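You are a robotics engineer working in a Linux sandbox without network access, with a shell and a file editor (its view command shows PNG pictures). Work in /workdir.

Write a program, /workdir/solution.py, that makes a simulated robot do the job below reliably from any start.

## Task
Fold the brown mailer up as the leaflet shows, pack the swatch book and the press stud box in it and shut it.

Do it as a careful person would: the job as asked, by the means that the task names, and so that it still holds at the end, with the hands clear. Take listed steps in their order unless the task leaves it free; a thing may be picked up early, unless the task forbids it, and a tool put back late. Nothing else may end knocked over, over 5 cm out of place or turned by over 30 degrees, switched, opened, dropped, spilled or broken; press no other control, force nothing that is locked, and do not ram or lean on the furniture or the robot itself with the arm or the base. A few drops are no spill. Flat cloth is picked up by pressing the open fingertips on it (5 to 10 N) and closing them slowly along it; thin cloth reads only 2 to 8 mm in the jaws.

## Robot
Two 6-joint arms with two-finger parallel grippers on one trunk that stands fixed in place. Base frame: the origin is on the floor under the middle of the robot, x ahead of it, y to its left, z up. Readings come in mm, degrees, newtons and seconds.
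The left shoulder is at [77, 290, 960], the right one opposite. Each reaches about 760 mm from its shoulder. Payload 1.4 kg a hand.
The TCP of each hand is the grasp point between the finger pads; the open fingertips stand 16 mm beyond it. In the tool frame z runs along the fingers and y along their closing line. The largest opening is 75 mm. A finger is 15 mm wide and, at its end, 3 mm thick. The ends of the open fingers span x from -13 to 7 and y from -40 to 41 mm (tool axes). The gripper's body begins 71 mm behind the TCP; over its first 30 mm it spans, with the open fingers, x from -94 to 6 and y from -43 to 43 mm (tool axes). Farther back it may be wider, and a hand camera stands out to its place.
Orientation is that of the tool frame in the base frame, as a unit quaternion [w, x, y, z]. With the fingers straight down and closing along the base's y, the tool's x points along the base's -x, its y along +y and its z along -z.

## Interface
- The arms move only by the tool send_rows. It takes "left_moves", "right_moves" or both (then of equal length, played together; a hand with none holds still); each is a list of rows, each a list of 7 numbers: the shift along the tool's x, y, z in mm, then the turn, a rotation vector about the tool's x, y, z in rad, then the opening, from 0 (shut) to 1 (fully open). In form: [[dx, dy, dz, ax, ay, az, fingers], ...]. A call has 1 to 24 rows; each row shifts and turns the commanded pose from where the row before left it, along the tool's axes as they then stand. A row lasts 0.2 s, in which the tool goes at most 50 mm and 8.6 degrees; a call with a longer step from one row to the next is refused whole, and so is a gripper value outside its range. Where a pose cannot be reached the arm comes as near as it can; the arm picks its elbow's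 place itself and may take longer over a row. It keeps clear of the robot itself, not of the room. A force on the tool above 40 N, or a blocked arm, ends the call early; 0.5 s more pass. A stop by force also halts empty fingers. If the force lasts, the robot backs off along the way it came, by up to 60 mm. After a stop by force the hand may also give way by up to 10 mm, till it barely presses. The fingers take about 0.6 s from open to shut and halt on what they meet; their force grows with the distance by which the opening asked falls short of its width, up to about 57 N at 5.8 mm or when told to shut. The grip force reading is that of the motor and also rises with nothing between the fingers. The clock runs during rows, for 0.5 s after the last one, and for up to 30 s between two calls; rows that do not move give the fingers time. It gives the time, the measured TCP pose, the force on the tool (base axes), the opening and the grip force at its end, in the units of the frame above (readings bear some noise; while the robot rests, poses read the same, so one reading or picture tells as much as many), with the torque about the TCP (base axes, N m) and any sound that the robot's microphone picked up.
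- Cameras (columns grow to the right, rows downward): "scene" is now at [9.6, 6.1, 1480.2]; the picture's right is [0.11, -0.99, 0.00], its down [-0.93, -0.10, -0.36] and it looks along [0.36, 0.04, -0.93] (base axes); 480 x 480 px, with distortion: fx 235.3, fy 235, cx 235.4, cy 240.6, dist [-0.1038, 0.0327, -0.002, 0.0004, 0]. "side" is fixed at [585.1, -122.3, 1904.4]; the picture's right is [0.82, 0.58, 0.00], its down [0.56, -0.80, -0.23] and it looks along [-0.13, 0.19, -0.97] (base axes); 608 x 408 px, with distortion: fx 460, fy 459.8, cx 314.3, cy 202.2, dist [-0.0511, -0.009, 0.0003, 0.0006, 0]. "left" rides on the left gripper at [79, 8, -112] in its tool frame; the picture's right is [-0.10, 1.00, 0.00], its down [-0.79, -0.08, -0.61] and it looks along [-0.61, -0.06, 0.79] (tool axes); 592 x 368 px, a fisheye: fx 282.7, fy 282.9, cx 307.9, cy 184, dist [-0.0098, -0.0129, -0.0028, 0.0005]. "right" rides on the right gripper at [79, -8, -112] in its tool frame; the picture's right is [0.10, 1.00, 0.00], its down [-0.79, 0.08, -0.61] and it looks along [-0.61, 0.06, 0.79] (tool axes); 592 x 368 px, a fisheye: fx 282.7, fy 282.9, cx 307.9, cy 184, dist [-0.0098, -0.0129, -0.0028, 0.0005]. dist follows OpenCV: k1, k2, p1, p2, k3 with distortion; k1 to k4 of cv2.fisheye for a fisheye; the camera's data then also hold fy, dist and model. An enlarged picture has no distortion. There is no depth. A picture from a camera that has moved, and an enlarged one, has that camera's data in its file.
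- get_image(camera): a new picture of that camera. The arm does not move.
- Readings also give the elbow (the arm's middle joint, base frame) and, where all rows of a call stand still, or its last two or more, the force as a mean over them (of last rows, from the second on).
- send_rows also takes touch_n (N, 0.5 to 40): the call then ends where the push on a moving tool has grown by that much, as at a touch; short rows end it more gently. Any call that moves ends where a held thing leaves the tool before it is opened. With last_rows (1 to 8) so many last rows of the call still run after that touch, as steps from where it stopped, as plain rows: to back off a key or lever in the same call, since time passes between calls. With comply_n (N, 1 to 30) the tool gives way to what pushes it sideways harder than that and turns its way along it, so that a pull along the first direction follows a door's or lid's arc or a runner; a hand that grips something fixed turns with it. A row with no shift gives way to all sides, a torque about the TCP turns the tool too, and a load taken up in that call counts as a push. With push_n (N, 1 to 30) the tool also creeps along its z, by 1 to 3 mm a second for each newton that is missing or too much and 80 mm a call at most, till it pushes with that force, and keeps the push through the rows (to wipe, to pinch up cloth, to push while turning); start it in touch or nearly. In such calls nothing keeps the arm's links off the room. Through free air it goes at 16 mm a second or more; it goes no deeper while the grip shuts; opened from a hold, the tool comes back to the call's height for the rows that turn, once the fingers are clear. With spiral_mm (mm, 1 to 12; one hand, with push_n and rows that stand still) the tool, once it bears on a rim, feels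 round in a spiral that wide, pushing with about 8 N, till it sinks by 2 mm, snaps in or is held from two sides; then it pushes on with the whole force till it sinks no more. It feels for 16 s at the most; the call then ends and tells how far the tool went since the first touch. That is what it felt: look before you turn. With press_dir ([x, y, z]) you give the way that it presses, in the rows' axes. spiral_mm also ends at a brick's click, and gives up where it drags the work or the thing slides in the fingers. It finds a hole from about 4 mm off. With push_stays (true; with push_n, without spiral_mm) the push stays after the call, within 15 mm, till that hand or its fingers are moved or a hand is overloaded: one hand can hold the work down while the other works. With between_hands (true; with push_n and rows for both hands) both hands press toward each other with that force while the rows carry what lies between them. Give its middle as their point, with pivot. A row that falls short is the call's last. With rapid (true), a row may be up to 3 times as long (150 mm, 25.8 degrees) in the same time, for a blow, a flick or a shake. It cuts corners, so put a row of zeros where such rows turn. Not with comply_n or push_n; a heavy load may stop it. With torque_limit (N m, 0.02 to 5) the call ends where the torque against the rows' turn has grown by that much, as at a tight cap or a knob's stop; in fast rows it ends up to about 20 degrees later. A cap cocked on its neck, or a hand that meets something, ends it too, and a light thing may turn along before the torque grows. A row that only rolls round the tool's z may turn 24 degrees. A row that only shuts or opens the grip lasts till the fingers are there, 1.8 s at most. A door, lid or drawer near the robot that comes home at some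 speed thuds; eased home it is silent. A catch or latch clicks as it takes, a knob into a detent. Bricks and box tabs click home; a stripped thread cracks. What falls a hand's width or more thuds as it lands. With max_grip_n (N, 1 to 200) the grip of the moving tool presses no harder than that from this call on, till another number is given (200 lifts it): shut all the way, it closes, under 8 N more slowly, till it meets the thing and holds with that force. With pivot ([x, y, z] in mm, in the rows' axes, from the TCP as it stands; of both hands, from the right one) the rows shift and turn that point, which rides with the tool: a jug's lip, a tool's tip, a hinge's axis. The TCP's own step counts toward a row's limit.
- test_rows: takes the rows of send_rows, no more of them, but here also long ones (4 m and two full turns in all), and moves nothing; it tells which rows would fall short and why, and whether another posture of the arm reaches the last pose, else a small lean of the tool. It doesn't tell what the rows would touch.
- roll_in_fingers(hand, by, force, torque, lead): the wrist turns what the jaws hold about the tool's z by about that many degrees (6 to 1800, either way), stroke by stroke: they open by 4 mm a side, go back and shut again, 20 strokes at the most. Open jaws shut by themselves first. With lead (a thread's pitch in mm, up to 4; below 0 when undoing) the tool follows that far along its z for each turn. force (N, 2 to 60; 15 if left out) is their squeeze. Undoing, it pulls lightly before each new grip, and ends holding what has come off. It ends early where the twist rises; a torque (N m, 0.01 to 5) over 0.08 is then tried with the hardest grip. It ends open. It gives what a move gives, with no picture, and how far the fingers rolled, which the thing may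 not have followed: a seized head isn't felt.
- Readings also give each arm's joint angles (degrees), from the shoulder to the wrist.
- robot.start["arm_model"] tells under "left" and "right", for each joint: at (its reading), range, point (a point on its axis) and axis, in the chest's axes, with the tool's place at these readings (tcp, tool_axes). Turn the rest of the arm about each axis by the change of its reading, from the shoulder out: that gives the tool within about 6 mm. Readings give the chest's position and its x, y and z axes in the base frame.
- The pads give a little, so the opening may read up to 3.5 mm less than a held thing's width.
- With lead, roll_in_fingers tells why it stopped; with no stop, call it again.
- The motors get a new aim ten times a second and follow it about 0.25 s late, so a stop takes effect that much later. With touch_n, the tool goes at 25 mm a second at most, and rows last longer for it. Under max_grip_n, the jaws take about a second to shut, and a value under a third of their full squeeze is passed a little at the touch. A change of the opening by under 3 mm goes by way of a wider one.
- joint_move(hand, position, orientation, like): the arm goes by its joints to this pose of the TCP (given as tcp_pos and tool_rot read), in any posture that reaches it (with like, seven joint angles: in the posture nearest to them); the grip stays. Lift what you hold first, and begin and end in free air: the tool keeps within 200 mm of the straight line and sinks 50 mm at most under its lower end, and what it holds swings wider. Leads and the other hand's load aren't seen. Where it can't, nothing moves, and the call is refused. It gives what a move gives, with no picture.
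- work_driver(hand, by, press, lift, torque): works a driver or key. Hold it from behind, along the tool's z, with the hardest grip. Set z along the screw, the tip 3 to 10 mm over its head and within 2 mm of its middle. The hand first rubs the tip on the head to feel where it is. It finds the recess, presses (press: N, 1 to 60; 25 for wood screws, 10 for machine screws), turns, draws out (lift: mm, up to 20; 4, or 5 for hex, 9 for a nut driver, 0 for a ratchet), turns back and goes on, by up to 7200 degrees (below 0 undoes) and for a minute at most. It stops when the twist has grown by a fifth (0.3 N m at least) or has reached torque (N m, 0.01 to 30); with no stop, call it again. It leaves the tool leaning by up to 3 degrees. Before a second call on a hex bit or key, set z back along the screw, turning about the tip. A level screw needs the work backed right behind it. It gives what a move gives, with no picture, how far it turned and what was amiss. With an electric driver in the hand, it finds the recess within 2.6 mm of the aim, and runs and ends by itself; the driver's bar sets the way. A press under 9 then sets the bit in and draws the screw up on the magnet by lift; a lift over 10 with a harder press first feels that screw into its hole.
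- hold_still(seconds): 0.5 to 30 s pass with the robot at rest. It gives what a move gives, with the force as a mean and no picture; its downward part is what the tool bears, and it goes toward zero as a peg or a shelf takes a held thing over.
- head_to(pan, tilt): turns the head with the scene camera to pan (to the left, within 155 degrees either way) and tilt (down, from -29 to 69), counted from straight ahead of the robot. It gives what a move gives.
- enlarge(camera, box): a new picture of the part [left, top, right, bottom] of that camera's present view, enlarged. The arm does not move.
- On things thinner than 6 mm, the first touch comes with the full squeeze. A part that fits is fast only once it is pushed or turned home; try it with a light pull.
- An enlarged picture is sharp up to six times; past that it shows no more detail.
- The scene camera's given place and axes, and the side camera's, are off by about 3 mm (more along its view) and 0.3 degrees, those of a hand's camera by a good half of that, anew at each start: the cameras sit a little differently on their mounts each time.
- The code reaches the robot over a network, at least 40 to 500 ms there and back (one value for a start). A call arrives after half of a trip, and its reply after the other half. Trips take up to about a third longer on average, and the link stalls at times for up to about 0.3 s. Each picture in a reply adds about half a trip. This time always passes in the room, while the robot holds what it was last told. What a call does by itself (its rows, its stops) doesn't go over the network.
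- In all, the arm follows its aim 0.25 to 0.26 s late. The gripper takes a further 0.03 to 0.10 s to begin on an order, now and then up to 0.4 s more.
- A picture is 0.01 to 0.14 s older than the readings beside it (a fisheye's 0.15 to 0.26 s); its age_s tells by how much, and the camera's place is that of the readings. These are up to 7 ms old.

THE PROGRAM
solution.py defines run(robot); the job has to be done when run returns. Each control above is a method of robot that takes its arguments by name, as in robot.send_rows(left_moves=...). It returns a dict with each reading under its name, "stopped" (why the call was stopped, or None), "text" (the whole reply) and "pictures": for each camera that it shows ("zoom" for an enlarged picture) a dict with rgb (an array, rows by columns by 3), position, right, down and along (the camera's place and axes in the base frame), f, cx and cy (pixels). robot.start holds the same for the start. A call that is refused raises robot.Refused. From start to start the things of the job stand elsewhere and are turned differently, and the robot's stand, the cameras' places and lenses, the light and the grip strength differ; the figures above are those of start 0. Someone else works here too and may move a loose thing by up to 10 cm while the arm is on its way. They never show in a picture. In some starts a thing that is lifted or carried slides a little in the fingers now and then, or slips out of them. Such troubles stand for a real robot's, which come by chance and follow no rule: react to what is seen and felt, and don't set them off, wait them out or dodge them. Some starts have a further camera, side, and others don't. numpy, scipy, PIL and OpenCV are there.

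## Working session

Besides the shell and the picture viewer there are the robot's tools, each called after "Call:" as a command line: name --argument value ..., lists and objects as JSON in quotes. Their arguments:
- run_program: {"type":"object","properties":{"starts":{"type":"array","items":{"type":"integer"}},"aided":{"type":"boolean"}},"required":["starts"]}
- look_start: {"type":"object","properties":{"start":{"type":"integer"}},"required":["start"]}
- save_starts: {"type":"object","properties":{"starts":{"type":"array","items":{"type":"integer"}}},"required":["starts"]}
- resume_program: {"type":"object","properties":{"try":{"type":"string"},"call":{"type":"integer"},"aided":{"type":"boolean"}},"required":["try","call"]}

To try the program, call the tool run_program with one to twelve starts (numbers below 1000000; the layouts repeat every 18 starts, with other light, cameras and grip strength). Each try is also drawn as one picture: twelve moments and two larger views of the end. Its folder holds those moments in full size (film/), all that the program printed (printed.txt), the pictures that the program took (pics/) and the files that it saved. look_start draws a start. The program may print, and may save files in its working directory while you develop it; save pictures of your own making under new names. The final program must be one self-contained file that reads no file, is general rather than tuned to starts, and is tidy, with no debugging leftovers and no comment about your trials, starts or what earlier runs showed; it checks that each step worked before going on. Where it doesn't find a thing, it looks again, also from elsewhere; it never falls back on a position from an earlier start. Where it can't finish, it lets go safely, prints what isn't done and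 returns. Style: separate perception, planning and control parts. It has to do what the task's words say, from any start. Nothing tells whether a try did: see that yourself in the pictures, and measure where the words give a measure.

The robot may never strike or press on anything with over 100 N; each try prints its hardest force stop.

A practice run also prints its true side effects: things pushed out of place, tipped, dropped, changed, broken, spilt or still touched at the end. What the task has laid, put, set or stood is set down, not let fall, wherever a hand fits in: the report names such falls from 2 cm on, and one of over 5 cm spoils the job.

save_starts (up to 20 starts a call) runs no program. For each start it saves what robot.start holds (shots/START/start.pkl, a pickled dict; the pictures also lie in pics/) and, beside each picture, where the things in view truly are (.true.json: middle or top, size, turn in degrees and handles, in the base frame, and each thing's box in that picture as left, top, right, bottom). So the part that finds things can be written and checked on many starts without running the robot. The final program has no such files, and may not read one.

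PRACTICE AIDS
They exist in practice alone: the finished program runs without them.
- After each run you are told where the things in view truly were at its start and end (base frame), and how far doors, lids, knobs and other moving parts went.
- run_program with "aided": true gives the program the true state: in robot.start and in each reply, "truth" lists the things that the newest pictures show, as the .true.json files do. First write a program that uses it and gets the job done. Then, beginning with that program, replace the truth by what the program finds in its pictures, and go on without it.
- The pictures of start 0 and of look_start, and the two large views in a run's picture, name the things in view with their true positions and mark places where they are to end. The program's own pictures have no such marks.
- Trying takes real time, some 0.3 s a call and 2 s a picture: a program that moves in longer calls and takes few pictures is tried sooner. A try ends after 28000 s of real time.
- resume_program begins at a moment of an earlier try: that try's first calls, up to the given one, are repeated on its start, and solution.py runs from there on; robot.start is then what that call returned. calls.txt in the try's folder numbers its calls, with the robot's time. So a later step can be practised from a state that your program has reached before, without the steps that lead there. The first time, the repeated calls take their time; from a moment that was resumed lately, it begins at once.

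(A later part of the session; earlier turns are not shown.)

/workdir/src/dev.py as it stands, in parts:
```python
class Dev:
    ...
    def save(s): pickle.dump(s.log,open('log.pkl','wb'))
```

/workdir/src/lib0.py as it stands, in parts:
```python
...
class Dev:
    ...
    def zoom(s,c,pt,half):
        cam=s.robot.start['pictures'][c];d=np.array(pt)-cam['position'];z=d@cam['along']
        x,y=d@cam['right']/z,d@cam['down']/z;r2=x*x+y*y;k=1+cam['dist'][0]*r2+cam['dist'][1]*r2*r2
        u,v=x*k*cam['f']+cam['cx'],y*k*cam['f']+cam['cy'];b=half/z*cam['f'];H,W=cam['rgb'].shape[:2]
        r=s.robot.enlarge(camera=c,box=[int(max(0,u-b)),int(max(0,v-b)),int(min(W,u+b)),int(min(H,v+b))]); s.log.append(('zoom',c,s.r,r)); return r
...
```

Call:
run_program --starts '[95,92,98,99,105,97,100,104,106,90]'

```text
start 95: the program ran to its end; ended at 1015 s after 443 calls; force stops 0; side effects: none; picture: runs/064_start95/film.png
truly, at the start (base frame, mm): brown mailer middle [456.0, 117.0, 741.0], turned -97.0 degrees; swatch book middle [532.0, 516.0, 748.0], turned 62.0 degrees; brown mailer inside top [460.0, 117.0, 743.0], turned -97.0 degrees; press stud box middle [630.0, -116.0, 749.0], turned 72.0 degrees; brown mailer right inner wall middle [433.0, -82.0, 741.0], turned to 0.0 degrees (shut 90.0, open 0.0); brown mailer right wall top middle [437.0, -49.0, 741.0], turned to 0.0 degrees (shut 90.0, open 0.0); brown mailer left front ear middle [383.0, 253.0, 741.0], turned to -0.0 degrees (shut 90.0, open 0.0); brown mailer left inner wall middle [479.0, 317.0, 741.0], turned to 0.0 degrees (shut 90.0, open 0.0)
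truly, at the end (base frame, mm): brown mailer middle [413.0, 0.0, 741.0], turned -92.0 degrees; swatch book middle [420.0, -2.0, 751.0], turned 89.0 degrees; brown mailer inside top [417.0, 0.0, 743.0], turned -92.0 degrees; press stud box middle [417.0, -1.0, 769.0], turned 88.0 degrees; brown mailer right front ear middle [375.0, -99.0, 773.0], turned to 89.5 degrees (shut 90.0, open 0.0); brown mailer left front ear middle [380.0, 101.0, 773.0], turned to 89.5 degrees (shut 90.0, open 0.0); brown mailer right wall top middle [410.0, -100.0, 802.0], turned to 93.0 degrees (shut 90.0, open 0.0); brown mailer left wall top middle [416.0, 100.0, 802.0], turned to 93.5 degrees (shut 90.0, open 0.0); brown mailer right outer wall middle [410.0, -103.0, 772.0], turned to 89.5 degrees (shut 90.0, open 0.0); brown mailer left outer wall middle [416.0, 104.0, 772.0], turned to 89.6 degrees (shut 90.0, open 0.0)
truly, parts that move: brown mailer right inner wall turns from 90 (shut) to 0 (open) degrees: 0 at the start, 0 to 109 on the way, 86.3 at the end; brown mailer right wall top turns from 90 (shut) to 0 (open) degrees: 0 at the start, 0 to 98.6 on the way, 93 at the end; brown mailer left front ear turns from 90 (shut) to 0 (open) degrees: -0 at the start, -11.3 to 141 on the way, 89.5 at the end; brown mailer left inner wall turns from 90 (shut) to 0 (open) degrees: 0 at the start, 0 to 109.8 on the way, 85.8 at the end; brown mailer left wall top turns from 90 (shut) to 0 (open) degrees: 0 at the start, -0.8 to 98.9 on the way, 93.5 at the end; brown mailer left outer wall turns from 90 (shut) to 0 (open) degrees: -0 at the start, -0 to 90.4 on the way, 89.6 at the end; brown mailer front wall turns from 90 (shut) to 0 (open) degrees: -0 at the start, -0.5 to 140.2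 on the way, 85 at the end; brown mailer left back ear turns from 90 (shut) to 0 (open) degrees: 0 at the start, -5.1 to 141.3 on the way, 89.5 at the end
The mailer is folded, packed and shut.

start 92: the program ran to its end; ended at 1041 s after 420 calls; force stops 0; side effects: none; picture: runs/064_start92/film.png
truly, at the start (base frame, mm): brown mailer middle [415.0, 211.0, 741.0], turned -69.0 degrees; swatch book middle [391.0, 497.0, 748.0], turned 119.0 degrees; brown mailer inside top [418.0, 213.0, 743.0], turned -69.0 degrees; press stud box middle [476.0, -161.0, 749.0], turned 99.0 degrees; brown mailer left front ear middle [287.0, 297.0, 741.0], turned to -0.0 degrees (shut 90.0, open 0.0); brown mailer left wall top middle [354.0, 368.0, 741.0], turned to 0.0 degrees (shut 90.0, open 0.0); brown mailer left outer wall middle [366.0, 336.0, 741.0], turned to -0.0 degrees (shut 90.0, open 0.0); brown mailer left inner wall middle [342.0, 399.0, 741.0], turned to 0.0 degrees (shut 90.0, open 0.0); brown mailer front wall middle [331.0, 179.0, 741.0], turned to 0.0 degrees (shut 90.0, open 0.0); brown mailer left back ear middle [452.0, 361.0, 741.0], turned to 0.0 degrees (shut 90.0, open 0.0); brown mailer back wall middle [498.0, 244.0, 741.0], turned to -0.0 degrees (shut 90.0, open 0.0); brown mailer left lid wing middle [540.0, 382.0, 741.0], turned to 0.0 degrees (shut 90.0, open 0.0); brown mailer right front ear middle [378.0, 62.0, 741.0], turned to -0.0 degrees (shut 90.0, open 0.0); brown mailer right outer wall middle [463.0, 86.0, 741.0], turned to -0.0 degrees (shut 90.0, open 0.0); brown mailer lid middle [580.0, 275.0, 741.0], turned to -0.0 degrees (shut 90.0, open 0.0); brown mailer right back ear middle [542.0,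 125.0, 741.0], turned to 0.0 degrees (shut 90.0, open 0.0)
truly, at the end (base frame, mm): brown mailer middle [403.0, 7.0, 741.0], turned -89.0 degrees; swatch book middle [408.0, 5.0, 751.0], turned -89.0 degrees; brown mailer inside top [407.0, 8.0, 743.0], turned -89.0 degrees; press stud box middle [410.0, 4.0, 769.0], turned -89.0 degrees; brown mailer left front ear middle [366.0, 107.0, 773.0], turned to 89.5 degrees (shut 90.0, open 0.0); brown mailer left wall top middle [401.0, 108.0, 802.0], turned to 93.7 degrees (shut 90.0, open 0.0); brown mailer right front ear middle [369.0, -93.0, 773.0], turned to 89.5 degrees (shut 90.0, open 0.0); brown mailer right wall top middle [404.0, -93.0, 802.0], turned to 92.6 degrees (shut 90.0, open 0.0); brown mailer left outer wall middle [401.0, 111.0, 772.0], turned to 89.6 degrees (shut 90.0, open 0.0); brown mailer left inner wall middle [401.0, 104.0, 772.0], turned to 85.6 degrees (shut 90.0, open 0.0); brown mailer right outer wall middle [404.0, -96.0, 772.0], turned to 89.5 degrees (shut 90.0, open 0.0); brown mailer left lid wing middle [403.0, 96.0, 778.0], turned to 98.3 degrees (shut 90.0, open 0.0); brown mailer right inner wall middle [404.0, -89.0, 772.0], turned to 86.7 degrees (shut 90.0, open 0.0); brown mailer right lid wing middle [406.0, -83.0, 778.0], turned to 94.6 degrees (shut 90.0, open 0.0)
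truly, parts that move: brown mailer left front ear turns from 90 (shut) to 0 (open) degrees: -0 at the start, -13.2 to 143.3 on the way, 89.5 at the end; brown mailer left wall top turns from 90 (shut) to 0 (open) degrees: 0 at the start, -0.7 to 97.7 on the way, 93.7 at the end; brown mailer left outer wall turns from 90 (shut) to 0 (open) degrees: -0 at the start, -0 to 90.4 on the way, 89.6 at the end; brown mailer left inner wall turns from 90 (shut) to 0 (open) degrees: 0 at the start, 0 to 108.3 on the way, 85.6 at the end; brown mailer front wall turns from 90 (shut) to 0 (open) degrees: 0 at the start, 0 to 141.2 on the way, 85.9 at the end; brown mailer left back ear turns from 90 (shut) to 0 (open) degrees: 0 at the start, -3.9 to 141.9 on the way, 89.5 at the end; brown mailer back wall turns from 90 (shut) to 0 (open) degrees: -0 at the start, -0 to 89.8 on the way, 89.7 at the end; brown mailer left lid wing turns from 90 (shut) to 0 (open) degrees: 0 at the start, -3.4 to 164.6 on the way, 98.3 at the end
The mailer is folded, packed and shut.

start 98: the program ran to its end; ended at 1040 s after 455 calls; force stops 0; side effects: none; picture: runs/064_start98/film.png
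truly, at the start (base frame, mm): brown mailer middle [332.0, 136.0, 741.0], turned -100.0 degrees; swatch book middle [357.0, 505.0, 748.0], turned -29.0 degrees; brown mailer inside top [336.0, 135.0, 743.0], turned -100.0 degrees; press stud box middle [373.0, -166.0, 749.0], turned -59.0 degrees; brown mailer right front ear middle [224.0, 26.0, 741.0], turned to -0.0 degrees (shut 90.0, open 0.0); brown mailer right outer wall middle [310.0, 4.0, 741.0], turned to -0.0 degrees (shut 90.0, open 0.0); brown mailer right wall top middle [304.0, -30.0, 741.0], turned to 0.0 degrees (shut 90.0, open 0.0); brown mailer right inner wall middle [299.0, -63.0, 741.0], turned to 0.0 degrees (shut 90.0, open 0.0); brown mailer left inner wall middle [366.0, 334.0, 741.0], turned to 0.0 degrees (shut 90.0, open 0.0); brown mailer left wall top middle [360.0, 301.0, 741.0], turned to 0.0 degrees (shut 90.0, open 0.0); brown mailer right back ear middle [398.0, -3.0, 741.0], turned to 0.0 degrees (shut 90.0, open 0.0); brown mailer front wall middle [244.0, 151.0, 741.0], turned to 0.0 degrees (shut 90.0, open 0.0); brown mailer left outer wall middle [354.0, 268.0, 741.0], turned to -0.0 degrees (shut 90.0, open 0.0); brown mailer left front ear middle [266.0, 275.0, 741.0], turned to -0.0 degrees (shut 90.0, open 0.0); brown mailer back wall middle [421.0, 121.0, 741.0], turned to -0.0 degrees (shut 90.0, open 0.0); brown mailer left back ear middle [440.0, 246.0, 741.0], turned to 0.0 degrees (shut 90.0, open 0.0)
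truly, at the end (base frame, mm): brown mailer middle [390.0, 2.0, 741.0], turned -90.0 degrees; swatch book middle [392.0, 6.0, 751.0], turned -89.0 degrees; press stud box middle [393.0, -1.0, 769.0], turned -90.0 degrees; brown mailer left front ear middle [355.0, 102.0, 773.0], turned to 89.5 degrees (shut 90.0, open 0.0); brown mailer left wall top middle [390.0, 102.0, 802.0], turned to 92.4 degrees (shut 90.0, open 0.0); brown mailer right front ear middle [354.0, -98.0, 773.0], turned to 89.5 degrees (shut 90.0, open 0.0); brown mailer right wall top middle [390.0, -99.0, 802.0], turned to 92.5 degrees (shut 90.0, open 0.0); brown mailer left outer wall middle [390.0, 105.0, 772.0], turned to 89.5 degrees (shut 90.0, open 0.0); brown mailer right outer wall middle [390.0, -102.0, 772.0], turned to 89.5 degrees (shut 90.0, open 0.0); brown mailer left inner wall middle [390.0, 98.0, 772.0], turned to 86.9 degrees (shut 90.0, open 0.0); brown mailer left lid wing middle [392.0, 91.0, 778.0], turned to 97.8 degrees (shut 90.0, open 0.0); brown mailer right inner wall middle [390.0, -95.0, 772.0], turned to 86.9 degrees (shut 90.0, open 0.0)
truly, parts that move: brown mailer right front ear turns from 90 (shut) to 0 (open) degrees: -0 at the start, -14 to 166.1 on the way, 89.5 at the end; brown mailer right outer wall turns from 90 (shut) to 0 (open) degrees: -0 at the start, -1.8 to 90.4 on the way, 89.5 at the end; brown mailer right wall top turns from 90 (shut) to 0 (open) degrees: 0 at the start, 0 to 96.5 on the way, 92.5 at the end; brown mailer right inner wall turns from 90 (shut) to 0 (open) degrees: 0 at the start, 0 to 110.4 on the way, 86.9 at the end; brown mailer left inner wall turns from 90 (shut) to 0 (open) degrees: 0 at the start, 0 to 111.6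 on the way, 86.9 at the end; brown mailer left wall top turns from 90 (shut) to 0 (open) degrees: 0 at the start, -0.8 to 93.9 on the way, 92.4 at the end; brown mailer right back ear turns from 90 (shut) to 0 (open) degrees: 0 at the start, -0.7 to 156.9 on the way, 89.5 at the end; brown mailer front wall turns from 90 (shut) to 0 (open) degrees: 0 at the start, 0 to 140.8 on the way, 85.3 at the end
The mailer is folded, packed and shut.

start 99: the program ran to its end; ended at 988 s after 443 calls; force stops 0; side effects: none; picture: runs/064_start99/film.png
truly, at the start (base frame, mm): brown mailer middle [299.0, 81.0, 741.0], turned -103.0 degrees; swatch book middle [353.0, 396.0, 748.0], turned -120.0 degrees; brown mailer inside top [303.0, 80.0, 743.0], turned -103.0 degrees; press stud box middle [409.0, -325.0, 749.0], turned 104.0 degrees; brown mailer left outer wall middle [328.0, 212.0, 741.0], turned to -0.0 degrees (shut 90.0, open 0.0); brown mailer left wall top middle [336.0, 245.0, 741.0], turned to 0.0 degrees (shut 90.0, open 0.0); brown mailer left back ear middle [413.0, 185.0, 741.0], turned to 0.0 degrees (shut 90.0, open 0.0); brown mailer left inner wall middle [343.0, 277.0, 741.0], turned to 0.0 degrees (shut 90.0, open 0.0); brown mailer left front ear middle [240.0, 223.0, 741.0], turned to -0.0 degrees (shut 90.0, open 0.0); brown mailer back wall middle [387.0, 62.0, 741.0], turned to -0.0 degrees (shut 90.0, open 0.0); brown mailer front wall middle [212.0, 100.0, 741.0], turned to 0.0 degrees (shut 90.0, open 0.0); brown mailer left lid wing middle [498.0, 154.0, 741.0], turned to 0.0 degrees (shut 90.0, open 0.0); brown mailer lid middle [472.0, 42.0, 741.0], turned to -0.0 degrees (shut 90.0, open 0.0); brown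 mailer right outer wall middle [270.0, -50.0, 741.0], turned to -0.0 degrees (shut 90.0, open 0.0); brown mailer right back ear middle [358.0, -61.0, 741.0], turned to 0.0 degrees (shut 90.0, open 0.0); brown mailer right front ear middle [186.0, -23.0, 741.0], turned to -0.0 degrees (shut 90.0, open 0.0)
truly, at the end (base frame, mm): brown mailer middle [399.0, -7.0, 741.0], turned -83.0 degrees; swatch book middle [402.0, -10.0, 751.0], turned 98.0 degrees; brown mailer inside top [403.0, -6.0, 743.0], turned -83.0 degrees; press stud box middle [404.0, -4.0, 769.0], turned -81.0 degrees; mailer leaflet middle [599.0, 417.0, 873.0], turned -92.0 degrees; brown mailer right front ear middle [377.0, -111.0, 773.0], turned to 89.5 degrees (shut 90.0, open 0.0); brown mailer right wall top middle [412.0, -106.0, 802.0], turned to 92.7 degrees (shut 90.0, open 0.0); brown mailer left wall top middle [386.0, 93.0, 802.0], turned to 93.2 degrees (shut 90.0, open 0.0); brown mailer left front ear middle [351.0, 88.0, 773.0], turned to 89.5 degrees (shut 90.0, open 0.0); brown mailer right outer wall middle [412.0, -109.0, 772.0], turned to 89.5 degrees (shut 90.0, open 0.0); brown mailer left outer wall middle [386.0, 96.0, 772.0], turned to 89.5 degrees (shut 90.0, open 0.0); brown mailer right inner wall middle [412.0, -102.0, 772.0], turned to 86.6 degrees (shut 90.0, open 0.0); brown mailer right lid wing middle [414.0, -95.0, 778.0], turned to 95.5 degrees (shut 90.0, open 0.0); brown mailer left inner wall middle [387.0, 89.0, 772.0], turned to 86.1 degrees (shut 90.0, open 0.0)
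truly, parts that move: brown mailer left outer wall turns from 90 (shut) to 0 (open) degrees: -0 at the start, -0.1 to 90.4 on the way, 89.5 at the end; brown mailer left wall top turns from 90 (shut) to 0 (open) degrees: 0 at the start, -0.8 to 98.1 on the way, 93.2 at the end; brown mailer left back ear turns from 90 (shut) to 0 (open) degrees: 0 at the start, -4.1 to 141.6 on the way, 89.5 at the end; brown mailer left inner wall turns from 90 (shut) to 0 (open) degrees: 0 at the start, 0 to 109.3 on the way, 86.1 at the end; brown mailer left front ear turns from 90 (shut) to 0 (open) degrees: -0 at the start, -16.6 to 144.4 on the way, 89.5 at the end; brown mailer back wall turns from 90 (shut) to 0 (open) degrees: -0 at the start, -0 to 89.1 on the way, 88.2 at the end; brown mailer front wall turns from 90 (shut) to 0 (open) degrees: 0 at the start, 0 to 142.3 on the way, 85.1 at the end; brown mailer left lid wing turns from 90 (shut) to 0 (open) degrees: 0 at the start, -4.6 to 164.3 on the way, 98.1 at the end
The mailer is folded, packed and shut.

start 105: the program ran to its end; ended at 950 s after 419 calls; force stops 0; side effects: none; picture: runs/064_start105/film.png
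truly, at the start (base frame, mm): brown mailer middle [317.0, 162.0, 741.0], turned -80.0 degrees; swatch book middle [387.0, 491.0, 748.0], turned -84.0 degrees; brown mailer inside top [321.0, 163.0, 743.0], turned -80.0 degrees; press stud box middle [477.0, -104.0, 749.0], turned 98.0 degrees; brown mailer left inner wall middle [283.0, 360.0, 741.0], turned to 0.0 degrees (shut 90.0, open 0.0); brown mailer left wall top middle [288.0, 327.0, 741.0], turned to 0.0 degrees (shut 90.0, open 0.0); brown mailer right inner wall middle [352.0, -36.0, 741.0], turned to 0.0 degrees (shut 90.0, open 0.0); brown mailer left outer wall middle [294.0, 294.0, 741.0], turned to -0.0 degrees (shut 90.0, open 0.0); mailer leaflet middle [574.0, 543.0, 873.0], turned -79.0 degrees; brown mailer left front ear middle [209.0, 271.0, 741.0], turned to -0.0 degrees (shut 90.0, open 0.0); brown mailer left back ear middle [382.0, 301.0, 741.0], turned to 0.0 degrees (shut 90.0, open 0.0); brown mailer right wall top middle [346.0, -3.0, 741.0], turned to 0.0 degrees (shut 90.0, open 0.0); water sprayer middle [714.0, -485.0, 912.0], turned 180.0 degrees; brown mailer right front ear middle [252.0, 23.0, 741.0], turned to -0.0 degrees (shut 90.0, open 0.0); brown mailer right outer wall middle [340.0, 30.0, 741.0], turned to -0.0 degrees (shut 90.0, open 0.0); padded pressing board middle [574.0, -700.0, 812.0], turned 180.0 degrees
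truly, at the end (base frame, mm): brown mailer middle [397.0, -6.0, 741.0], turned -90.0 degrees; swatch book middle [402.0, -9.0, 751.0], turned 90.0 degrees; brown mailer inside top [401.0, -6.0, 743.0], turned -90.0 degrees; press stud box middle [397.0, -5.0, 769.0], turned 90.0 degrees; mailer leaflet middle [574.0, 543.0, 873.0], turned -79.0 degrees; brown mailer right wall top middle [398.0, -107.0, 802.0], turned to 92.9 degrees (shut 90.0, open 0.0); brown mailer right front ear middle [364.0, -107.0, 772.0], turned to 89.5 degrees (shut 90.0, open 0.0); brown mailer right outer wall middle [398.0, -110.0, 772.0], turned to 89.5 degrees (shut 90.0, open 0.0); brown mailer right inner wall middle [398.0, -103.0, 772.0], turned to 86.4 degrees (shut 90.0, open 0.0); brown mailer left wall top middle [397.0, 94.0, 802.0], turned to 93.2 degrees (shut 90.0, open 0.0); brown mailer right lid wing middle [400.0, -96.0, 778.0], turned to 94.8 degrees (shut 90.0, open 0.0); brown mailer left front ear middle [363.0, 94.0, 772.0], turned to 89.5 degrees (shut 90.0, open 0.0); brown mailer left outer wall middle [397.0, 97.0, 772.0], turned to 89.6 degrees (shut 90.0, open 0.0); brown mailer right back ear middle [431.0, -106.0, 771.0], turned to 89.5 degrees (shut 90.0, open 0.0)
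truly, parts that move: brown mailer left inner wall turns from 90 (shut) to 0 (open) degrees: 0 at the start, 0 to 109.1 on the way, 86 at the end; brown mailer left wall top turns from 90 (shut) to 0 (open) degrees: 0 at the start, -0.8 to 94.4 on the way, 93.2 at the end; brown mailer right inner wall turns from 90 (shut) to 0 (open) degrees: 0 at the start, 0 to 110.2 on the way, 86.4 at the end; brown mailer left outer wall turns from 90 (shut) to 0 (open) degrees: -0 at the start, -0 to 90.4 on the way, 89.6 at the end; brown mailer left front ear turns from 90 (shut) to 0 (open) degrees: -0 at the start, -10.4 to 141.2 on the way, 89.5 at the end; brown mailer left back ear turns from 90 (shut) to 0 (open) degrees: 0 at the start, -4.1 to 138.9 on the way, 89.5 at the end; brown mailer right wall top turns from 90 (shut) to 0 (open) degrees: 0 at the start, 0 to 98.2 on the way, 92.9 at the end; brown mailer right front ear turns from 90 (shut) to 0 (open) degrees: -0 at the start, -12 to 166.5 on the way, 89.5 at the end
The mailer is folded, packed and shut.

start 97: the program ran to its end; ended at 1005 s after 435 calls; force stops 0; side effects: none; picture: runs/064_start97/film.png
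truly, at the start (base frame, mm): brown mailer middle [479.0, -136.0, 741.0], turned -58.0 degrees; swatch book middle [429.0, 239.0, 748.0], turned 146.0 degrees; brown mailer inside top [482.0, -134.0, 743.0], turned -58.0 degrees; press stud box middle [459.0, -430.0, 749.0], turned -15.0 degrees; brown mailer front wall middle [403.0, -184.0, 741.0], turned to 0.0 degrees (shut 90.0, open 0.0); brown mailer left front ear middle [337.0, -77.0, 741.0], turned to -0.0 degrees (shut 90.0, open 0.0); brown mailer right front ear middle [472.0, -290.0, 741.0], turned to -0.0 degrees (shut 90.0, open 0.0); brown mailer left outer wall middle [407.0, -23.0, 741.0], turned to -0.0 degrees (shut 90.0, open 0.0); brown mailer right outer wall middle [550.0, -250.0, 741.0], turned to -0.0 degrees (shut 90.0, open 0.0); brown mailer left wall top middle [389.0, 6.0, 741.0], turned to 0.0 degrees (shut 90.0, open 0.0); brown mailer right wall top middle [569.0, -278.0, 741.0], turned to 0.0 degrees (shut 90.0, open 0.0); brown mailer left inner wall middle [371.0, 34.0, 741.0], turned to 0.0 degrees (shut 90.0, open 0.0); brown mailer back wall middle [555.0, -88.0, 741.0], turned to -0.0 degrees (shut 90.0, open 0.0); brown mailer right inner wall middle [586.0, -306.0, 741.0], turned to 0.0 degrees (shut 90.0, open 0.0); brown mailer left back ear middle [486.0, 17.0, 741.0], turned to 0.0 degrees (shut 90.0, open 0.0); brown mailer right back ear middle [621.0, -196.0, 741.0], turned to 0.0 degrees (shut 90.0, open 0.0)
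truly, at the end (base frame, mm): brown mailer middle [416.0, -64.0, 741.0], turned -90.0 degrees; swatch book middle [419.0, -68.0, 751.0], turned 91.0 degrees; brown mailer inside top [420.0, -64.0, 743.0], turned -90.0 degrees; press stud box middle [417.0, -62.0, 769.0], turned -90.0 degrees; brown mailer right front ear middle [381.0, -164.0, 773.0], turned to 89.5 degrees (shut 90.0, open 0.0); brown mailer right wall top middle [416.0, -164.0, 802.0], turned to 92.9 degrees (shut 90.0, open 0.0); brown mailer right outer wall middle [416.0, -167.0, 772.0], turned to 89.5 degrees (shut 90.0, open 0.0); brown mailer right inner wall middle [416.0, -160.0, 772.0], turned to 86.4 degrees (shut 90.0, open 0.0); brown mailer right lid wing middle [420.0, -152.0, 778.0], turned to 97.9 degrees (shut 90.0, open 0.0); brown mailer right back ear middle [450.0, -163.0, 772.0], turned to 89.5 degrees (shut 90.0, open 0.0)
truly, parts that move: brown mailer front wall turns from 90 (shut) to 0 (open) degrees: 0 at the start, 0 to 141.3 on the way, 84.9 at the end; brown mailer left front ear turns from 90 (shut) to 0 (open) degrees: -0 at the start, -13.4 to 141.1 on the way, 89.5 at the end; brown mailer right front ear turns from 90 (shut) to 0 (open) degrees: -0 at the start, -15 to 165 on the way, 89.5 at the end; brown mailer left outer wall turns from 90 (shut) to 0 (open) degrees: -0 at the start, -0 to 90.4 on the way, 89.5 at the end; brown mailer right outer wall turns from 90 (shut) to 0 (open) degrees: -0 at the start, -1.8 to 90.4 on the way, 89.5 at the end; brown mailer left wall top turns from 90 (shut) to 0 (open) degrees: 0 at the start, -0.8 to 98.3 on the way, 93.1 at the end; brown mailer right wall top turns from 90 (shut) to 0 (open) degrees: 0 at the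 start, 0 to 98.7 on the way, 92.9 at the end; brown mailer left inner wall turns from 90 (shut) to 0 (open) degrees: 0 at the start, 0 to 108.7 on the way, 86.1 at the end
The mailer is folded, packed and shut.

start 100: the program ran to its end; ended at 1115 s after 461 calls; force stops 0; side effects: none; picture: runs/064_start100/film.png
truly, at the start (base frame, mm): brown mailer middle [390.0, -3.0, 741.0], turned 59.0 degrees; swatch book middle [303.0, 355.0, 748.0], turned 80.0 degrees; brown mailer inside top [387.0, -1.0, 743.0], turned 59.0 degrees; press stud box middle [442.0, -241.0, 749.0], turned 157.0 degrees; brown mailer right lid wing middle [295.0, 186.0, 741.0], turned to 0.0 degrees (shut 90.0, open 0.0); brown mailer right back ear middle [379.0, 150.0, 741.0], turned to 0.0 degrees (shut 90.0, open 0.0); brown mailer lid middle [238.0, 88.0, 741.0], turned to -0.0 degrees (shut 90.0, open 0.0); brown mailer back wall middle [313.0, 43.0, 741.0], turned to -0.0 degrees (shut 90.0, open 0.0); brown mailer tuck flap middle [165.0, 131.0, 741.0], turned to -0.0 degrees (shut 90.0, open 0.0); brown mailer right outer wall middle [459.0, 112.0, 741.0], turned to -0.0 degrees (shut 90.0, open 0.0); brown mailer right wall top middle [476.0, 141.0, 741.0], turned to 0.0 degrees (shut 90.0, open 0.0); brown mailer left lid wing middle [178.0, -10.0, 741.0], turned to 0.0 degrees (shut 90.0, open 0.0); brown mailer right inner wall middle [493.0, 170.0, 741.0], turned to 0.0 degrees (shut 90.0, open 0.0); brown mailer left back ear middle [250.0, -66.0, 741.0], turned to 0.0 degrees (shut 90.0, open 0.0); brown mailer right front ear middle [530.0, 60.0, 741.0], turned to -0.0 degrees (shut 90.0, open 0.0); brown mailer front wall middle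 [467.0, -49.0, 741.0], turned to 0.0 degrees (shut 90.0, open 0.0)
truly, at the end (base frame, mm): brown mailer middle [392.0, -3.0, 741.0], turned -90.0 degrees; swatch book middle [396.0, -3.0, 751.0], turned -90.0 degrees; brown mailer inside top [396.0, -3.0, 743.0], turned -90.0 degrees; press stud box middle [396.0, -2.0, 769.0], turned -90.0 degrees; brown mailer right front ear middle [357.0, -103.0, 773.0], turned to 89.5 degrees (shut 90.0, open 0.0); brown mailer right wall top middle [392.0, -103.0, 802.0], turned to 93.1 degrees (shut 90.0, open 0.0); brown mailer left front ear middle [356.0, 97.0, 773.0], turned to 89.5 degrees (shut 90.0, open 0.0); brown mailer left wall top middle [391.0, 97.0, 802.0], turned to 93.2 degrees (shut 90.0, open 0.0); brown mailer right outer wall middle [392.0, -106.0, 772.0], turned to 89.5 degrees (shut 90.0, open 0.0); brown mailer left outer wall middle [391.0, 101.0, 772.0], turned to 89.5 degrees (shut 90.0, open 0.0); brown mailer right inner wall middle [392.0, -99.0, 772.0], turned to 86.2 degrees (shut 90.0, open 0.0); brown mailer left inner wall middle [391.0, 94.0, 772.0], turned to 86.2 degrees (shut 90.0, open 0.0); brown mailer right lid wing middle [397.0, -91.0, 778.0], turned to 98.4 degrees (shut 90.0, open 0.0)
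truly, parts that move: brown mailer right lid wing turns from 90 (shut) to 0 (open) degrees: 0 at the start, -4.1 to 164.8 on the way, 98.4 at the end; brown mailer right back ear turns from 90 (shut) to 0 (open) degrees: 0 at the start, -0.4 to 154.8 on the way, 89.5 at the end; brown mailer lid turns from 90 (shut) to 0 (open) degrees: -0 at the start, -2.4 to 95.2 on the way, 95.2 at the end; brown mailer back wall turns from 90 (shut) to 0 (open) degrees: -0 at the start, -0 to 89.2 on the way, 87.1 at the end; brown mailer tuck flap turns from 90 (shut) to 0 (open) degrees: -0 at the start, -0 to 109.7 on the way, 83.8 at the end; brown mailer right outer wall turns from 90 (shut) to 0 (open) degrees: -0 at the start, -1.6 to 90.4 on the way, 89.5 at the end; brown mailer right wall top turns from 90 (shut) to 0 (open) degrees: 0 at the start, -0.1 to 98.3 on the way, 93.1 at the end; brown mailer left lid wing turns from 90 (shut) to 0 (open) degrees: 0 at the start, -1.8 to 163.5 on the way, 97.6 at the end
The mailer is folded, packed and shut.

start 104: the program ran to its end; ended at 1115 s after 461 calls; force stops 0; side effects: none; picture: runs/064_start104/film.png
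truly, at the start (base frame, mm): brown mailer middle [449.0, 0.0, 741.0], turned -120.0 degrees; swatch book middle [392.0, 325.0, 748.0], turned -17.0 degrees; brown mailer inside top [452.0, -2.0, 743.0], turned -120.0 degrees; press stud box middle [594.0, -284.0, 749.0], turned 61.0 degrees; brown mailer left front ear middle [436.0, 153.0, 741.0], turned to -0.0 degrees (shut 90.0, open 0.0); brown mailer front wall middle [372.0, 44.0, 741.0], turned to 0.0 degrees (shut 90.0, open 0.0); brown mailer left outer wall middle [516.0, 116.0, 741.0], turned to -0.0 degrees (shut 90.0, open 0.0); brown mailer left wall top middle [533.0, 145.0, 741.0], turned to 0.0 degrees (shut 90.0, open 0.0); brown mailer left inner wall middle [550.0, 174.0, 741.0], turned to 0.0 degrees (shut 90.0, open 0.0); brown mailer left back ear middle [588.0, 65.0, 741.0], turned to 0.0 degrees (shut 90.0, open 0.0); brown mailer right front ear middle [309.0, -65.0, 741.0], turned to -0.0 degrees (shut 90.0, open 0.0); brown mailer back wall middle [527.0, -45.0, 741.0], turned to -0.0 degrees (shut 90.0, open 0.0); brown mailer right outer wall middle [382.0, -116.0, 741.0], turned to -0.0 degrees (shut 90.0, open 0.0); brown mailer right inner wall middle [348.0, -174.0, 741.0], turned to 0.0 degrees (shut 90.0, open 0.0); brown mailer right wall top middle [365.0, -146.0, 741.0], turned to 0.0 degrees (shut 90.0, open 0.0); brown mailer left lid wing middle [661.0, 9.0, 741.0], turned to 0.0 degrees (shut 90.0, open 0.0)
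truly, at the end (base frame, mm): brown mailer middle [395.0, -4.0, 741.0], turned -92.0 degrees; swatch book middle [399.0, -6.0, 751.0], turned -91.0 degrees; brown mailer inside top [399.0, -5.0, 743.0], turned -92.0 degrees; press stud box middle [400.0, -4.0, 769.0], turned 88.0 degrees; brown mailer right wall top middle [392.0, -105.0, 802.0], turned to 93.2 degrees (shut 90.0, open 0.0); brown mailer right front ear middle [357.0, -103.0, 772.0], turned to 89.5 degrees (shut 90.0, open 0.0); brown mailer left front ear middle [363.0, 97.0, 772.0], turned to 89.5 degrees (shut 90.0, open 0.0); brown mailer left wall top middle [398.0, 96.0, 802.0], turned to 93.1 degrees (shut 90.0, open 0.0); brown mailer right outer wall middle [392.0, -108.0, 772.0], turned to 89.5 degrees (shut 90.0, open 0.0); brown mailer left outer wall middle [398.0, 99.0, 772.0], turned to 89.5 degrees (shut 90.0, open 0.0); brown mailer right inner wall middle [392.0, -101.0, 772.0], turned to 86.1 degrees (shut 90.0, open 0.0); brown mailer right lid wing middle [395.0, -95.0, 778.0], turned to 93.8 degrees (shut 90.0, open 0.0); brown mailer left inner wall middle [398.0, 92.0, 772.0], turned to 86.2 degrees (shut 90.0, open 0.0)
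truly, parts that move: brown mailer left front ear turns from 90 (shut) to 0 (open) degrees: -0 at the start, -11.6 to 143.6 on the way, 89.5 at the end; brown mailer front wall turns from 90 (shut) to 0 (open) degrees: 0 at the start, 0 to 140.4 on the way, 86.1 at the end; brown mailer left outer wall turns from 90 (shut) to 0 (open) degrees: -0 at the start, -0 to 90.4 on the way, 89.5 at the end; brown mailer left wall top turns from 90 (shut) to 0 (open) degrees: 0 at the start, -0.8 to 98.9 on the way, 93.1 at the end; brown mailer left inner wall turns from 90 (shut) to 0 (open) degrees: 0 at the start, 0 to 109.3 on the way, 86.2 at the end; brown mailer left back ear turns from 90 (shut) to 0 (open) degrees: 0 at the start, -4.3 to 143.7 on the way, 89.5 at the end; brown mailer right front ear turns from 90 (shut) to 0 (open) degrees: -0 at the start, -13.1 to 164.2 on the way, 89.5 at the end; brown mailer back wall turns from 90 (shut) to 0 (open) degrees: -0 at the start, -0 to 89 on the way, 89 at the end
The mailer is folded, packed and shut.

start 106: the program ran to its end; ended at 1039 s after 420 calls; force stops 0; side effects: none; picture: runs/064_start106/film.png
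truly, at the start (base frame, mm): brown mailer middle [442.0, -33.0, 741.0], turned -18.0 degrees; swatch book middle [366.0, 463.0, 748.0], turned -75.0 degrees; brown mailer inside top [444.0, -29.0, 743.0], turned -18.0 degrees; press stud box middle [308.0, -236.0, 749.0], turned 83.0 degrees; brown mailer left front ear middle [295.0, -78.0, 741.0], turned to -0.0 degrees (shut 90.0, open 0.0); brown mailer front wall middle [415.0, -118.0, 741.0], turned to 0.0 degrees (shut 90.0, open 0.0); brown mailer left outer wall middle [315.0, 8.0, 741.0], turned to -0.0 degrees (shut 90.0, open 0.0); brown mailer left wall top middle [282.0, 18.0, 741.0], turned to 0.0 degrees (shut 90.0, open 0.0); brown mailer left inner wall middle [251.0, 28.0, 741.0], turned to 0.0 degrees (shut 90.0, open 0.0); brown mailer left back ear middle [349.0, 89.0, 741.0], turned to 0.0 degrees (shut 90.0, open 0.0); brown mailer right front ear middle [535.0, -156.0, 741.0], turned to -0.0 degrees (shut 90.0, open 0.0); brown mailer back wall middle [470.0, 52.0, 741.0], turned to -0.0 degrees (shut 90.0, open 0.0); brown mailer right outer wall middle [570.0, -74.0, 741.0], turned to -0.0 degrees (shut 90.0, open 0.0); mailer leaflet middle [640.0, 462.0, 873.0], turned -86.0 degrees; brown mailer right wall top middle [602.0, -84.0, 741.0], turned to 0.0 degrees (shut 90.0, open 0.0); brown mailer left lid wing middle [388.0, 172.0, 741.0], turned to 0.0 degrees (shut 90.0, open 0.0)
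truly, at the end (base frame, mm): brown mailer middle [395.0, -4.0, 741.0], turned -87.0 degrees; swatch book middle [402.0, -8.0, 751.0], turned 94.0 degrees; brown mailer inside top [399.0, -3.0, 743.0], turned -87.0 degrees; press stud box middle [397.0, -2.0, 769.0], turned 94.0 degrees; brown mailer right front ear middle [365.0, -106.0, 773.0], turned to 89.5 degrees (shut 90.0, open 0.0); brown mailer right wall top middle [401.0, -104.0, 802.0], turned to 92.0 degrees (shut 90.0, open 0.0); brown mailer left wall top middle [389.0, 96.0, 802.0], turned to 92.8 degrees (shut 90.0, open 0.0); brown mailer left front ear middle [353.0, 94.0, 773.0], turned to 89.5 degrees (shut 90.0, open 0.0); brown mailer right outer wall middle [401.0, -107.0, 772.0], turned to 89.6 degrees (shut 90.0, open 0.0); brown mailer left outer wall middle [389.0, 100.0, 772.0], turned to 89.6 degrees (shut 90.0, open 0.0); brown mailer right inner wall middle [400.0, -100.0, 772.0], turned to 87.4 degrees (shut 90.0, open 0.0); brown mailer left inner wall middle [389.0, 93.0, 772.0], turned to 86.5 degrees (shut 90.0, open 0.0); brown mailer right lid wing middle [400.0, -92.0, 778.0], turned to 99.2 degrees (shut 90.0, open 0.0); brown mailer left lid wing middle [390.0, 85.0, 778.0], turned to 97.3 degrees (shut 90.0, open 0.0)
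truly, parts that move: brown mailer left front ear turns from 90 (shut) to 0 (open) degrees: -0 at the start, -9.8 to 143.5 on the way, 89.5 at the end; brown mailer front wall turns from 90 (shut) to 0 (open) degrees: 0 at the start, 0 to 139.6 on the way, 84.9 at the end; brown mailer left outer wall turns from 90 (shut) to 0 (open) degrees: -0 at the start, -0 to 90.4 on the way, 89.6 at the end; brown mailer left wall top turns from 90 (shut) to 0 (open) degrees: 0 at the start, -0.8 to 94.1 on the way, 92.8 at the end; brown mailer left inner wall turns from 90 (shut) to 0 (open) degrees: 0 at the start, 0 to 105.8 on the way, 86.5 at the end; brown mailer left back ear turns from 90 (shut) to 0 (open) degrees: 0 at the start, -4.4 to 142.1 on the way, 89.5 at the end; brown mailer right front ear turns from 90 (shut) to 0 (open) degrees: -0 at the start, -11.4 to 167 on the way, 89.5 at the end; brown mailer back wall turns from 90 (shut) to 0 (open) degrees: -0 at the start, -0 to 91.3 on the way, 91.2 at the end
The mailer is folded, packed and shut.

start 90: the program ran to its end; ended at 982 s after 428 calls; force stops 0; side effects: none; picture: runs/064_start90/film.png
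truly, at the start (base frame, mm): brown mailer middle [440.0, -5.0, 741.0], turned -108.0 degrees; swatch book middle [331.0, 342.0, 748.0], turned 61.0 degrees; brown mailer inside top [444.0, -6.0, 743.0], turned -108.0 degrees; press stud box middle [516.0, -269.0, 749.0], turned 105.0 degrees; brown mailer right front ear middle [318.0, -98.0, 741.0], turned to -0.0 degrees (shut 90.0, open 0.0); brown mailer right outer wall middle [400.0, -132.0, 741.0], turned to -0.0 degrees (shut 90.0, open 0.0); brown mailer left front ear middle [395.0, 142.0, 741.0], turned to -0.0 degrees (shut 90.0, open 0.0); brown mailer right wall top middle [389.0, -165.0, 741.0], turned to 0.0 degrees (shut 90.0, open 0.0); brown mailer right inner wall middle [379.0, -196.0, 741.0], turned to 0.0 degrees (shut 90.0, open 0.0); brown mailer front wall middle [355.0, 22.0, 741.0], turned to 0.0 degrees (shut 90.0, open 0.0); brown mailer right back ear middle [486.0, -152.0, 741.0], turned to 0.0 degrees (shut 90.0, open 0.0); brown mailer left outer wall middle [481.0, 123.0, 741.0], turned to -0.0 degrees (shut 90.0, open 0.0); brown mailer left wall top middle [492.0, 155.0, 741.0], turned to 0.0 degrees (shut 90.0, open 0.0); brown mailer left inner wall middle [502.0, 187.0, 741.0], turned to 0.0 degrees (shut 90.0, open 0.0); brown mailer back wall middle [526.0, -32.0, 741.0], turned to -0.0 degrees (shut 90.0, open 0.0); brown mailer left back ear middle [563.0, 88.0, 741.0], turned to 0.0 degrees (shut 90.0, open 0.0)
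truly, at the end (base frame, mm): brown mailer middle [398.0, -3.0, 741.0], turned -92.0 degrees; swatch book middle [400.0, -10.0, 751.0], turned -90.0 degrees; brown mailer inside top [402.0, -3.0, 743.0], turned -92.0 degrees; press stud box middle [401.0, -3.0, 769.0], turned 89.0 degrees; brown mailer right wall top middle [395.0, -103.0, 802.0], turned to 92.9 degrees (shut 90.0, open 0.0); brown mailer left front ear middle [367.0, 98.0, 772.0], turned to 89.5 degrees (shut 90.0, open 0.0); brown mailer right front ear middle [361.0, -102.0, 772.0], turned to 89.5 degrees (shut 90.0, open 0.0); brown mailer left wall top middle [401.0, 97.0, 802.0], turned to 93.1 degrees (shut 90.0, open 0.0); brown mailer right outer wall middle [395.0, -107.0, 772.0], turned to 89.5 degrees (shut 90.0, open 0.0); brown mailer left outer wall middle [401.0, 100.0, 772.0], turned to 89.5 degrees (shut 90.0, open 0.0); brown mailer right inner wall middle [395.0, -99.0, 772.0], turned to 86.4 degrees (shut 90.0, open 0.0); brown mailer left inner wall middle [401.0, 93.0, 772.0], turned to 86.2 degrees (shut 90.0, open 0.0); brown mailer right lid wing middle [398.0, -93.0, 778.0], turned to 96.1 degrees (shut 90.0, open 0.0); brown mailer left lid wing middle [404.0, 88.0, 778.0], turned to 92.0 degrees (shut 90.0, open 0.0)
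truly, parts that move: brown mailer right front ear turns from 90 (shut) to 0 (open) degrees: -0 at the start, -12.1 to 168 on the way, 89.5 at the end; brown mailer right outer wall turns from 90 (shut) to 0 (open) degrees: -0 at the start, -1.2 to 90.4 on the way, 89.5 at the end; brown mailer left front ear turns from 90 (shut) to 0 (open) degrees: -0 at the start, -10.6 to 143.3 on the way, 89.5 at the end; brown mailer right wall top turns from 90 (shut) to 0 (open) degrees: 0 at the start, 0 to 98.3 on the way, 92.9 at the end; brown mailer right inner wall turns from 90 (shut) to 0 (open) degrees: 0 at the start, 0 to 109.2 on the way, 86.4 at the end; brown mailer front wall turns from 90 (shut) to 0 (open) degrees: 0 at the start, 0 to 139.9 on the way, 87.1 at the end; brown mailer right back ear turns from 90 (shut) to 0 (open) degrees: 0 at the start, -0.4 to 156.6 on the way, 89.5 at the end; brown mailer left outer wall turns from 90 (shut) to 0 (open) degrees: -0 at the start, -0 to 90.4 on the way, 89.5 at the end
The mailer is folded, packed and shut.
```

```bash
cd /workdir; ls runs/064_start95 runs/064_start95/film; ls runs/064_start95/pics | tail -4; cat tools/mont.py
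```

```text
runs/064_start95:
calls.txt
film
film.png
pics
printed.txt
solution.py

runs/064_start95/film:
00_0s.png
01_31s.png
02_76s.png
03_104s.png
04_149s.png
05_245s.png
06_347s.png
07_554s.png
08_655s.png
09_762s.png
10_906s.png
11_1015s.png
468_zoom.json
468_zoom.png
496_zoom.json
496_zoom.png
#!/usr/bin/env python3
"""mont.py out cols scale files..."""
import sys
from PIL import Image, ImageDraw
out,cols,sc=sys.argv[1],int(sys.argv[2]),float(sys.argv[3])
ims=[Image.open(f).convert('RGB') for f in sys.argv[4:]]
ims=[i.resize((int(i.width*sc),int(i.height*sc)),Image.LANCZOS) for i in ims]
w=max(i.width for i in ims);h=max(i.height for i in ims)
rows=(len(ims)+cols-1)//cols
M=Image.new('RGB',(w*cols,h*rows))
for k,i in enumerate(ims):
    ImageDraw.Draw(i).text((3,3),sys.argv[4+k].split('/')[-1],fill=(255,255,0))
    M.paste(i,((k%cols)*w,(k//cols)*h))
M.save(out)
```

View /workdir/runs/064_start100/film.png

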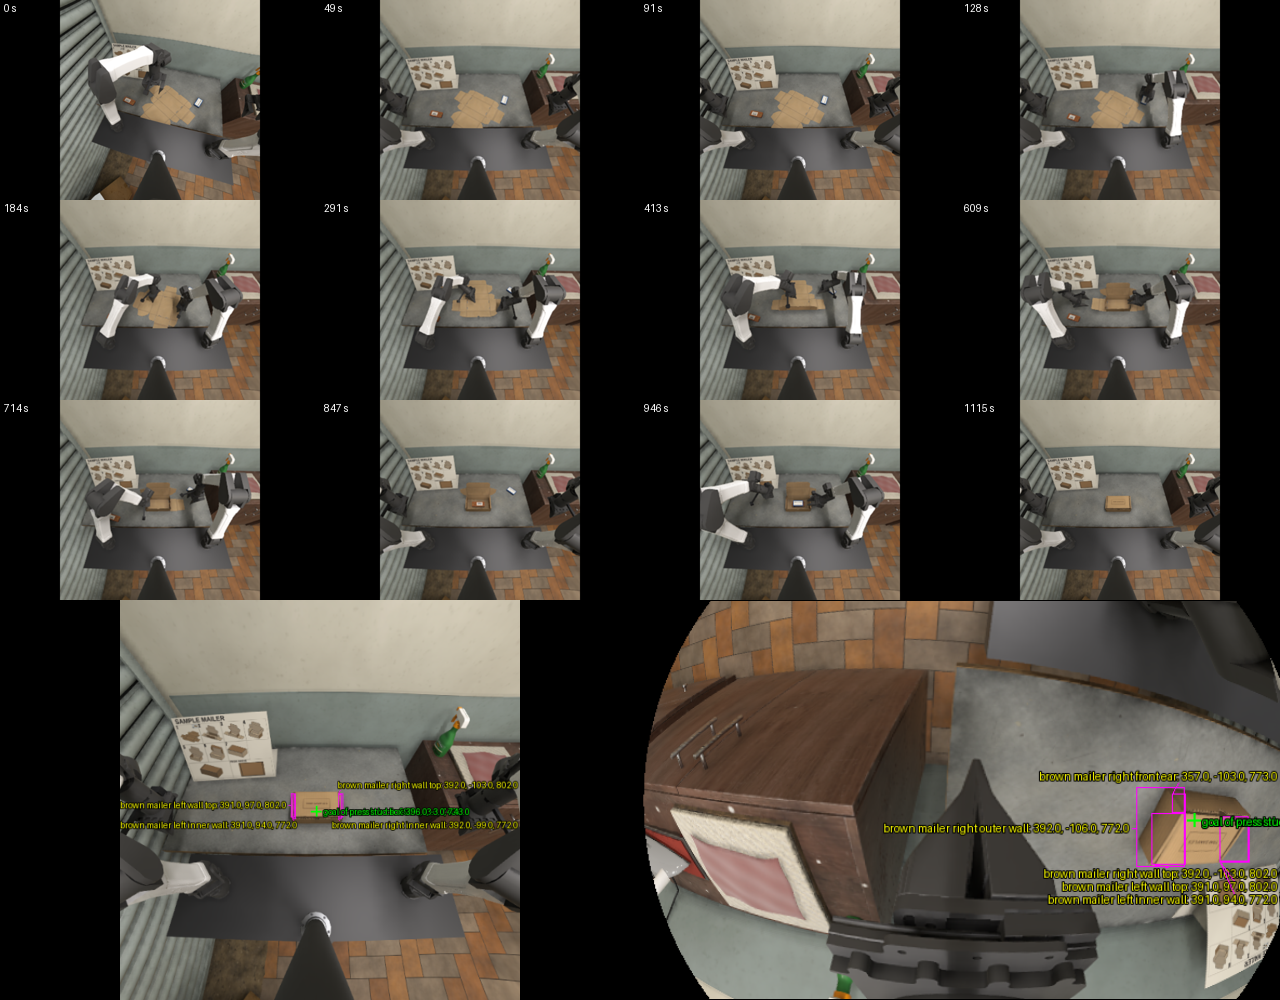

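```bash
cd /workdir && cat > tools/ends.py <<'E'
#!/usr/bin/env python3
"""ends.py NNN [k] -> pics/m.png: the last zoom of each try of a batch"""
import sys,glob
from PIL import Image,ImageDraw
ds=sorted(glob.glob(f'/workdir/runs/{sys.argv[1]}_*'));k=int(sys.argv[2]) if len(sys.argv)>2 else 1
S=380;c=4;M=Image.new('RGB',(S*c,S*((len(ds)+c-1)//c)))
for i,d in enumerate(ds):
    f=sorted(glob.glob(d+'/pics/*zoom.png'),key=lambda p:int(p.split('/')[-1].split('_')[0]))[-k]
    im=Image.open(f).convert('RGB').resize((S,S),Image.LANCZOS);ImageDraw.Draw(im).text((3,3),d.split('/')[-1]+' '+f.split('/')[-1],fill=(255,255,0));M.paste(im,(i%c*S,i//c*S))
M.save('/workdir/pics/m.png')
E
chmod +x tools/ends.py; tools/ends.py 064; tail -5 runs/064_start95/calls.txt; ls runs/064_start95/pics | wc -l
```

```text
439 1005.8 s send_rows
440 1008.1 s send_rows
441 1010.4 s send_rows
442 1014.3 s send_rows
443 1014.5 s enlarge
160
```

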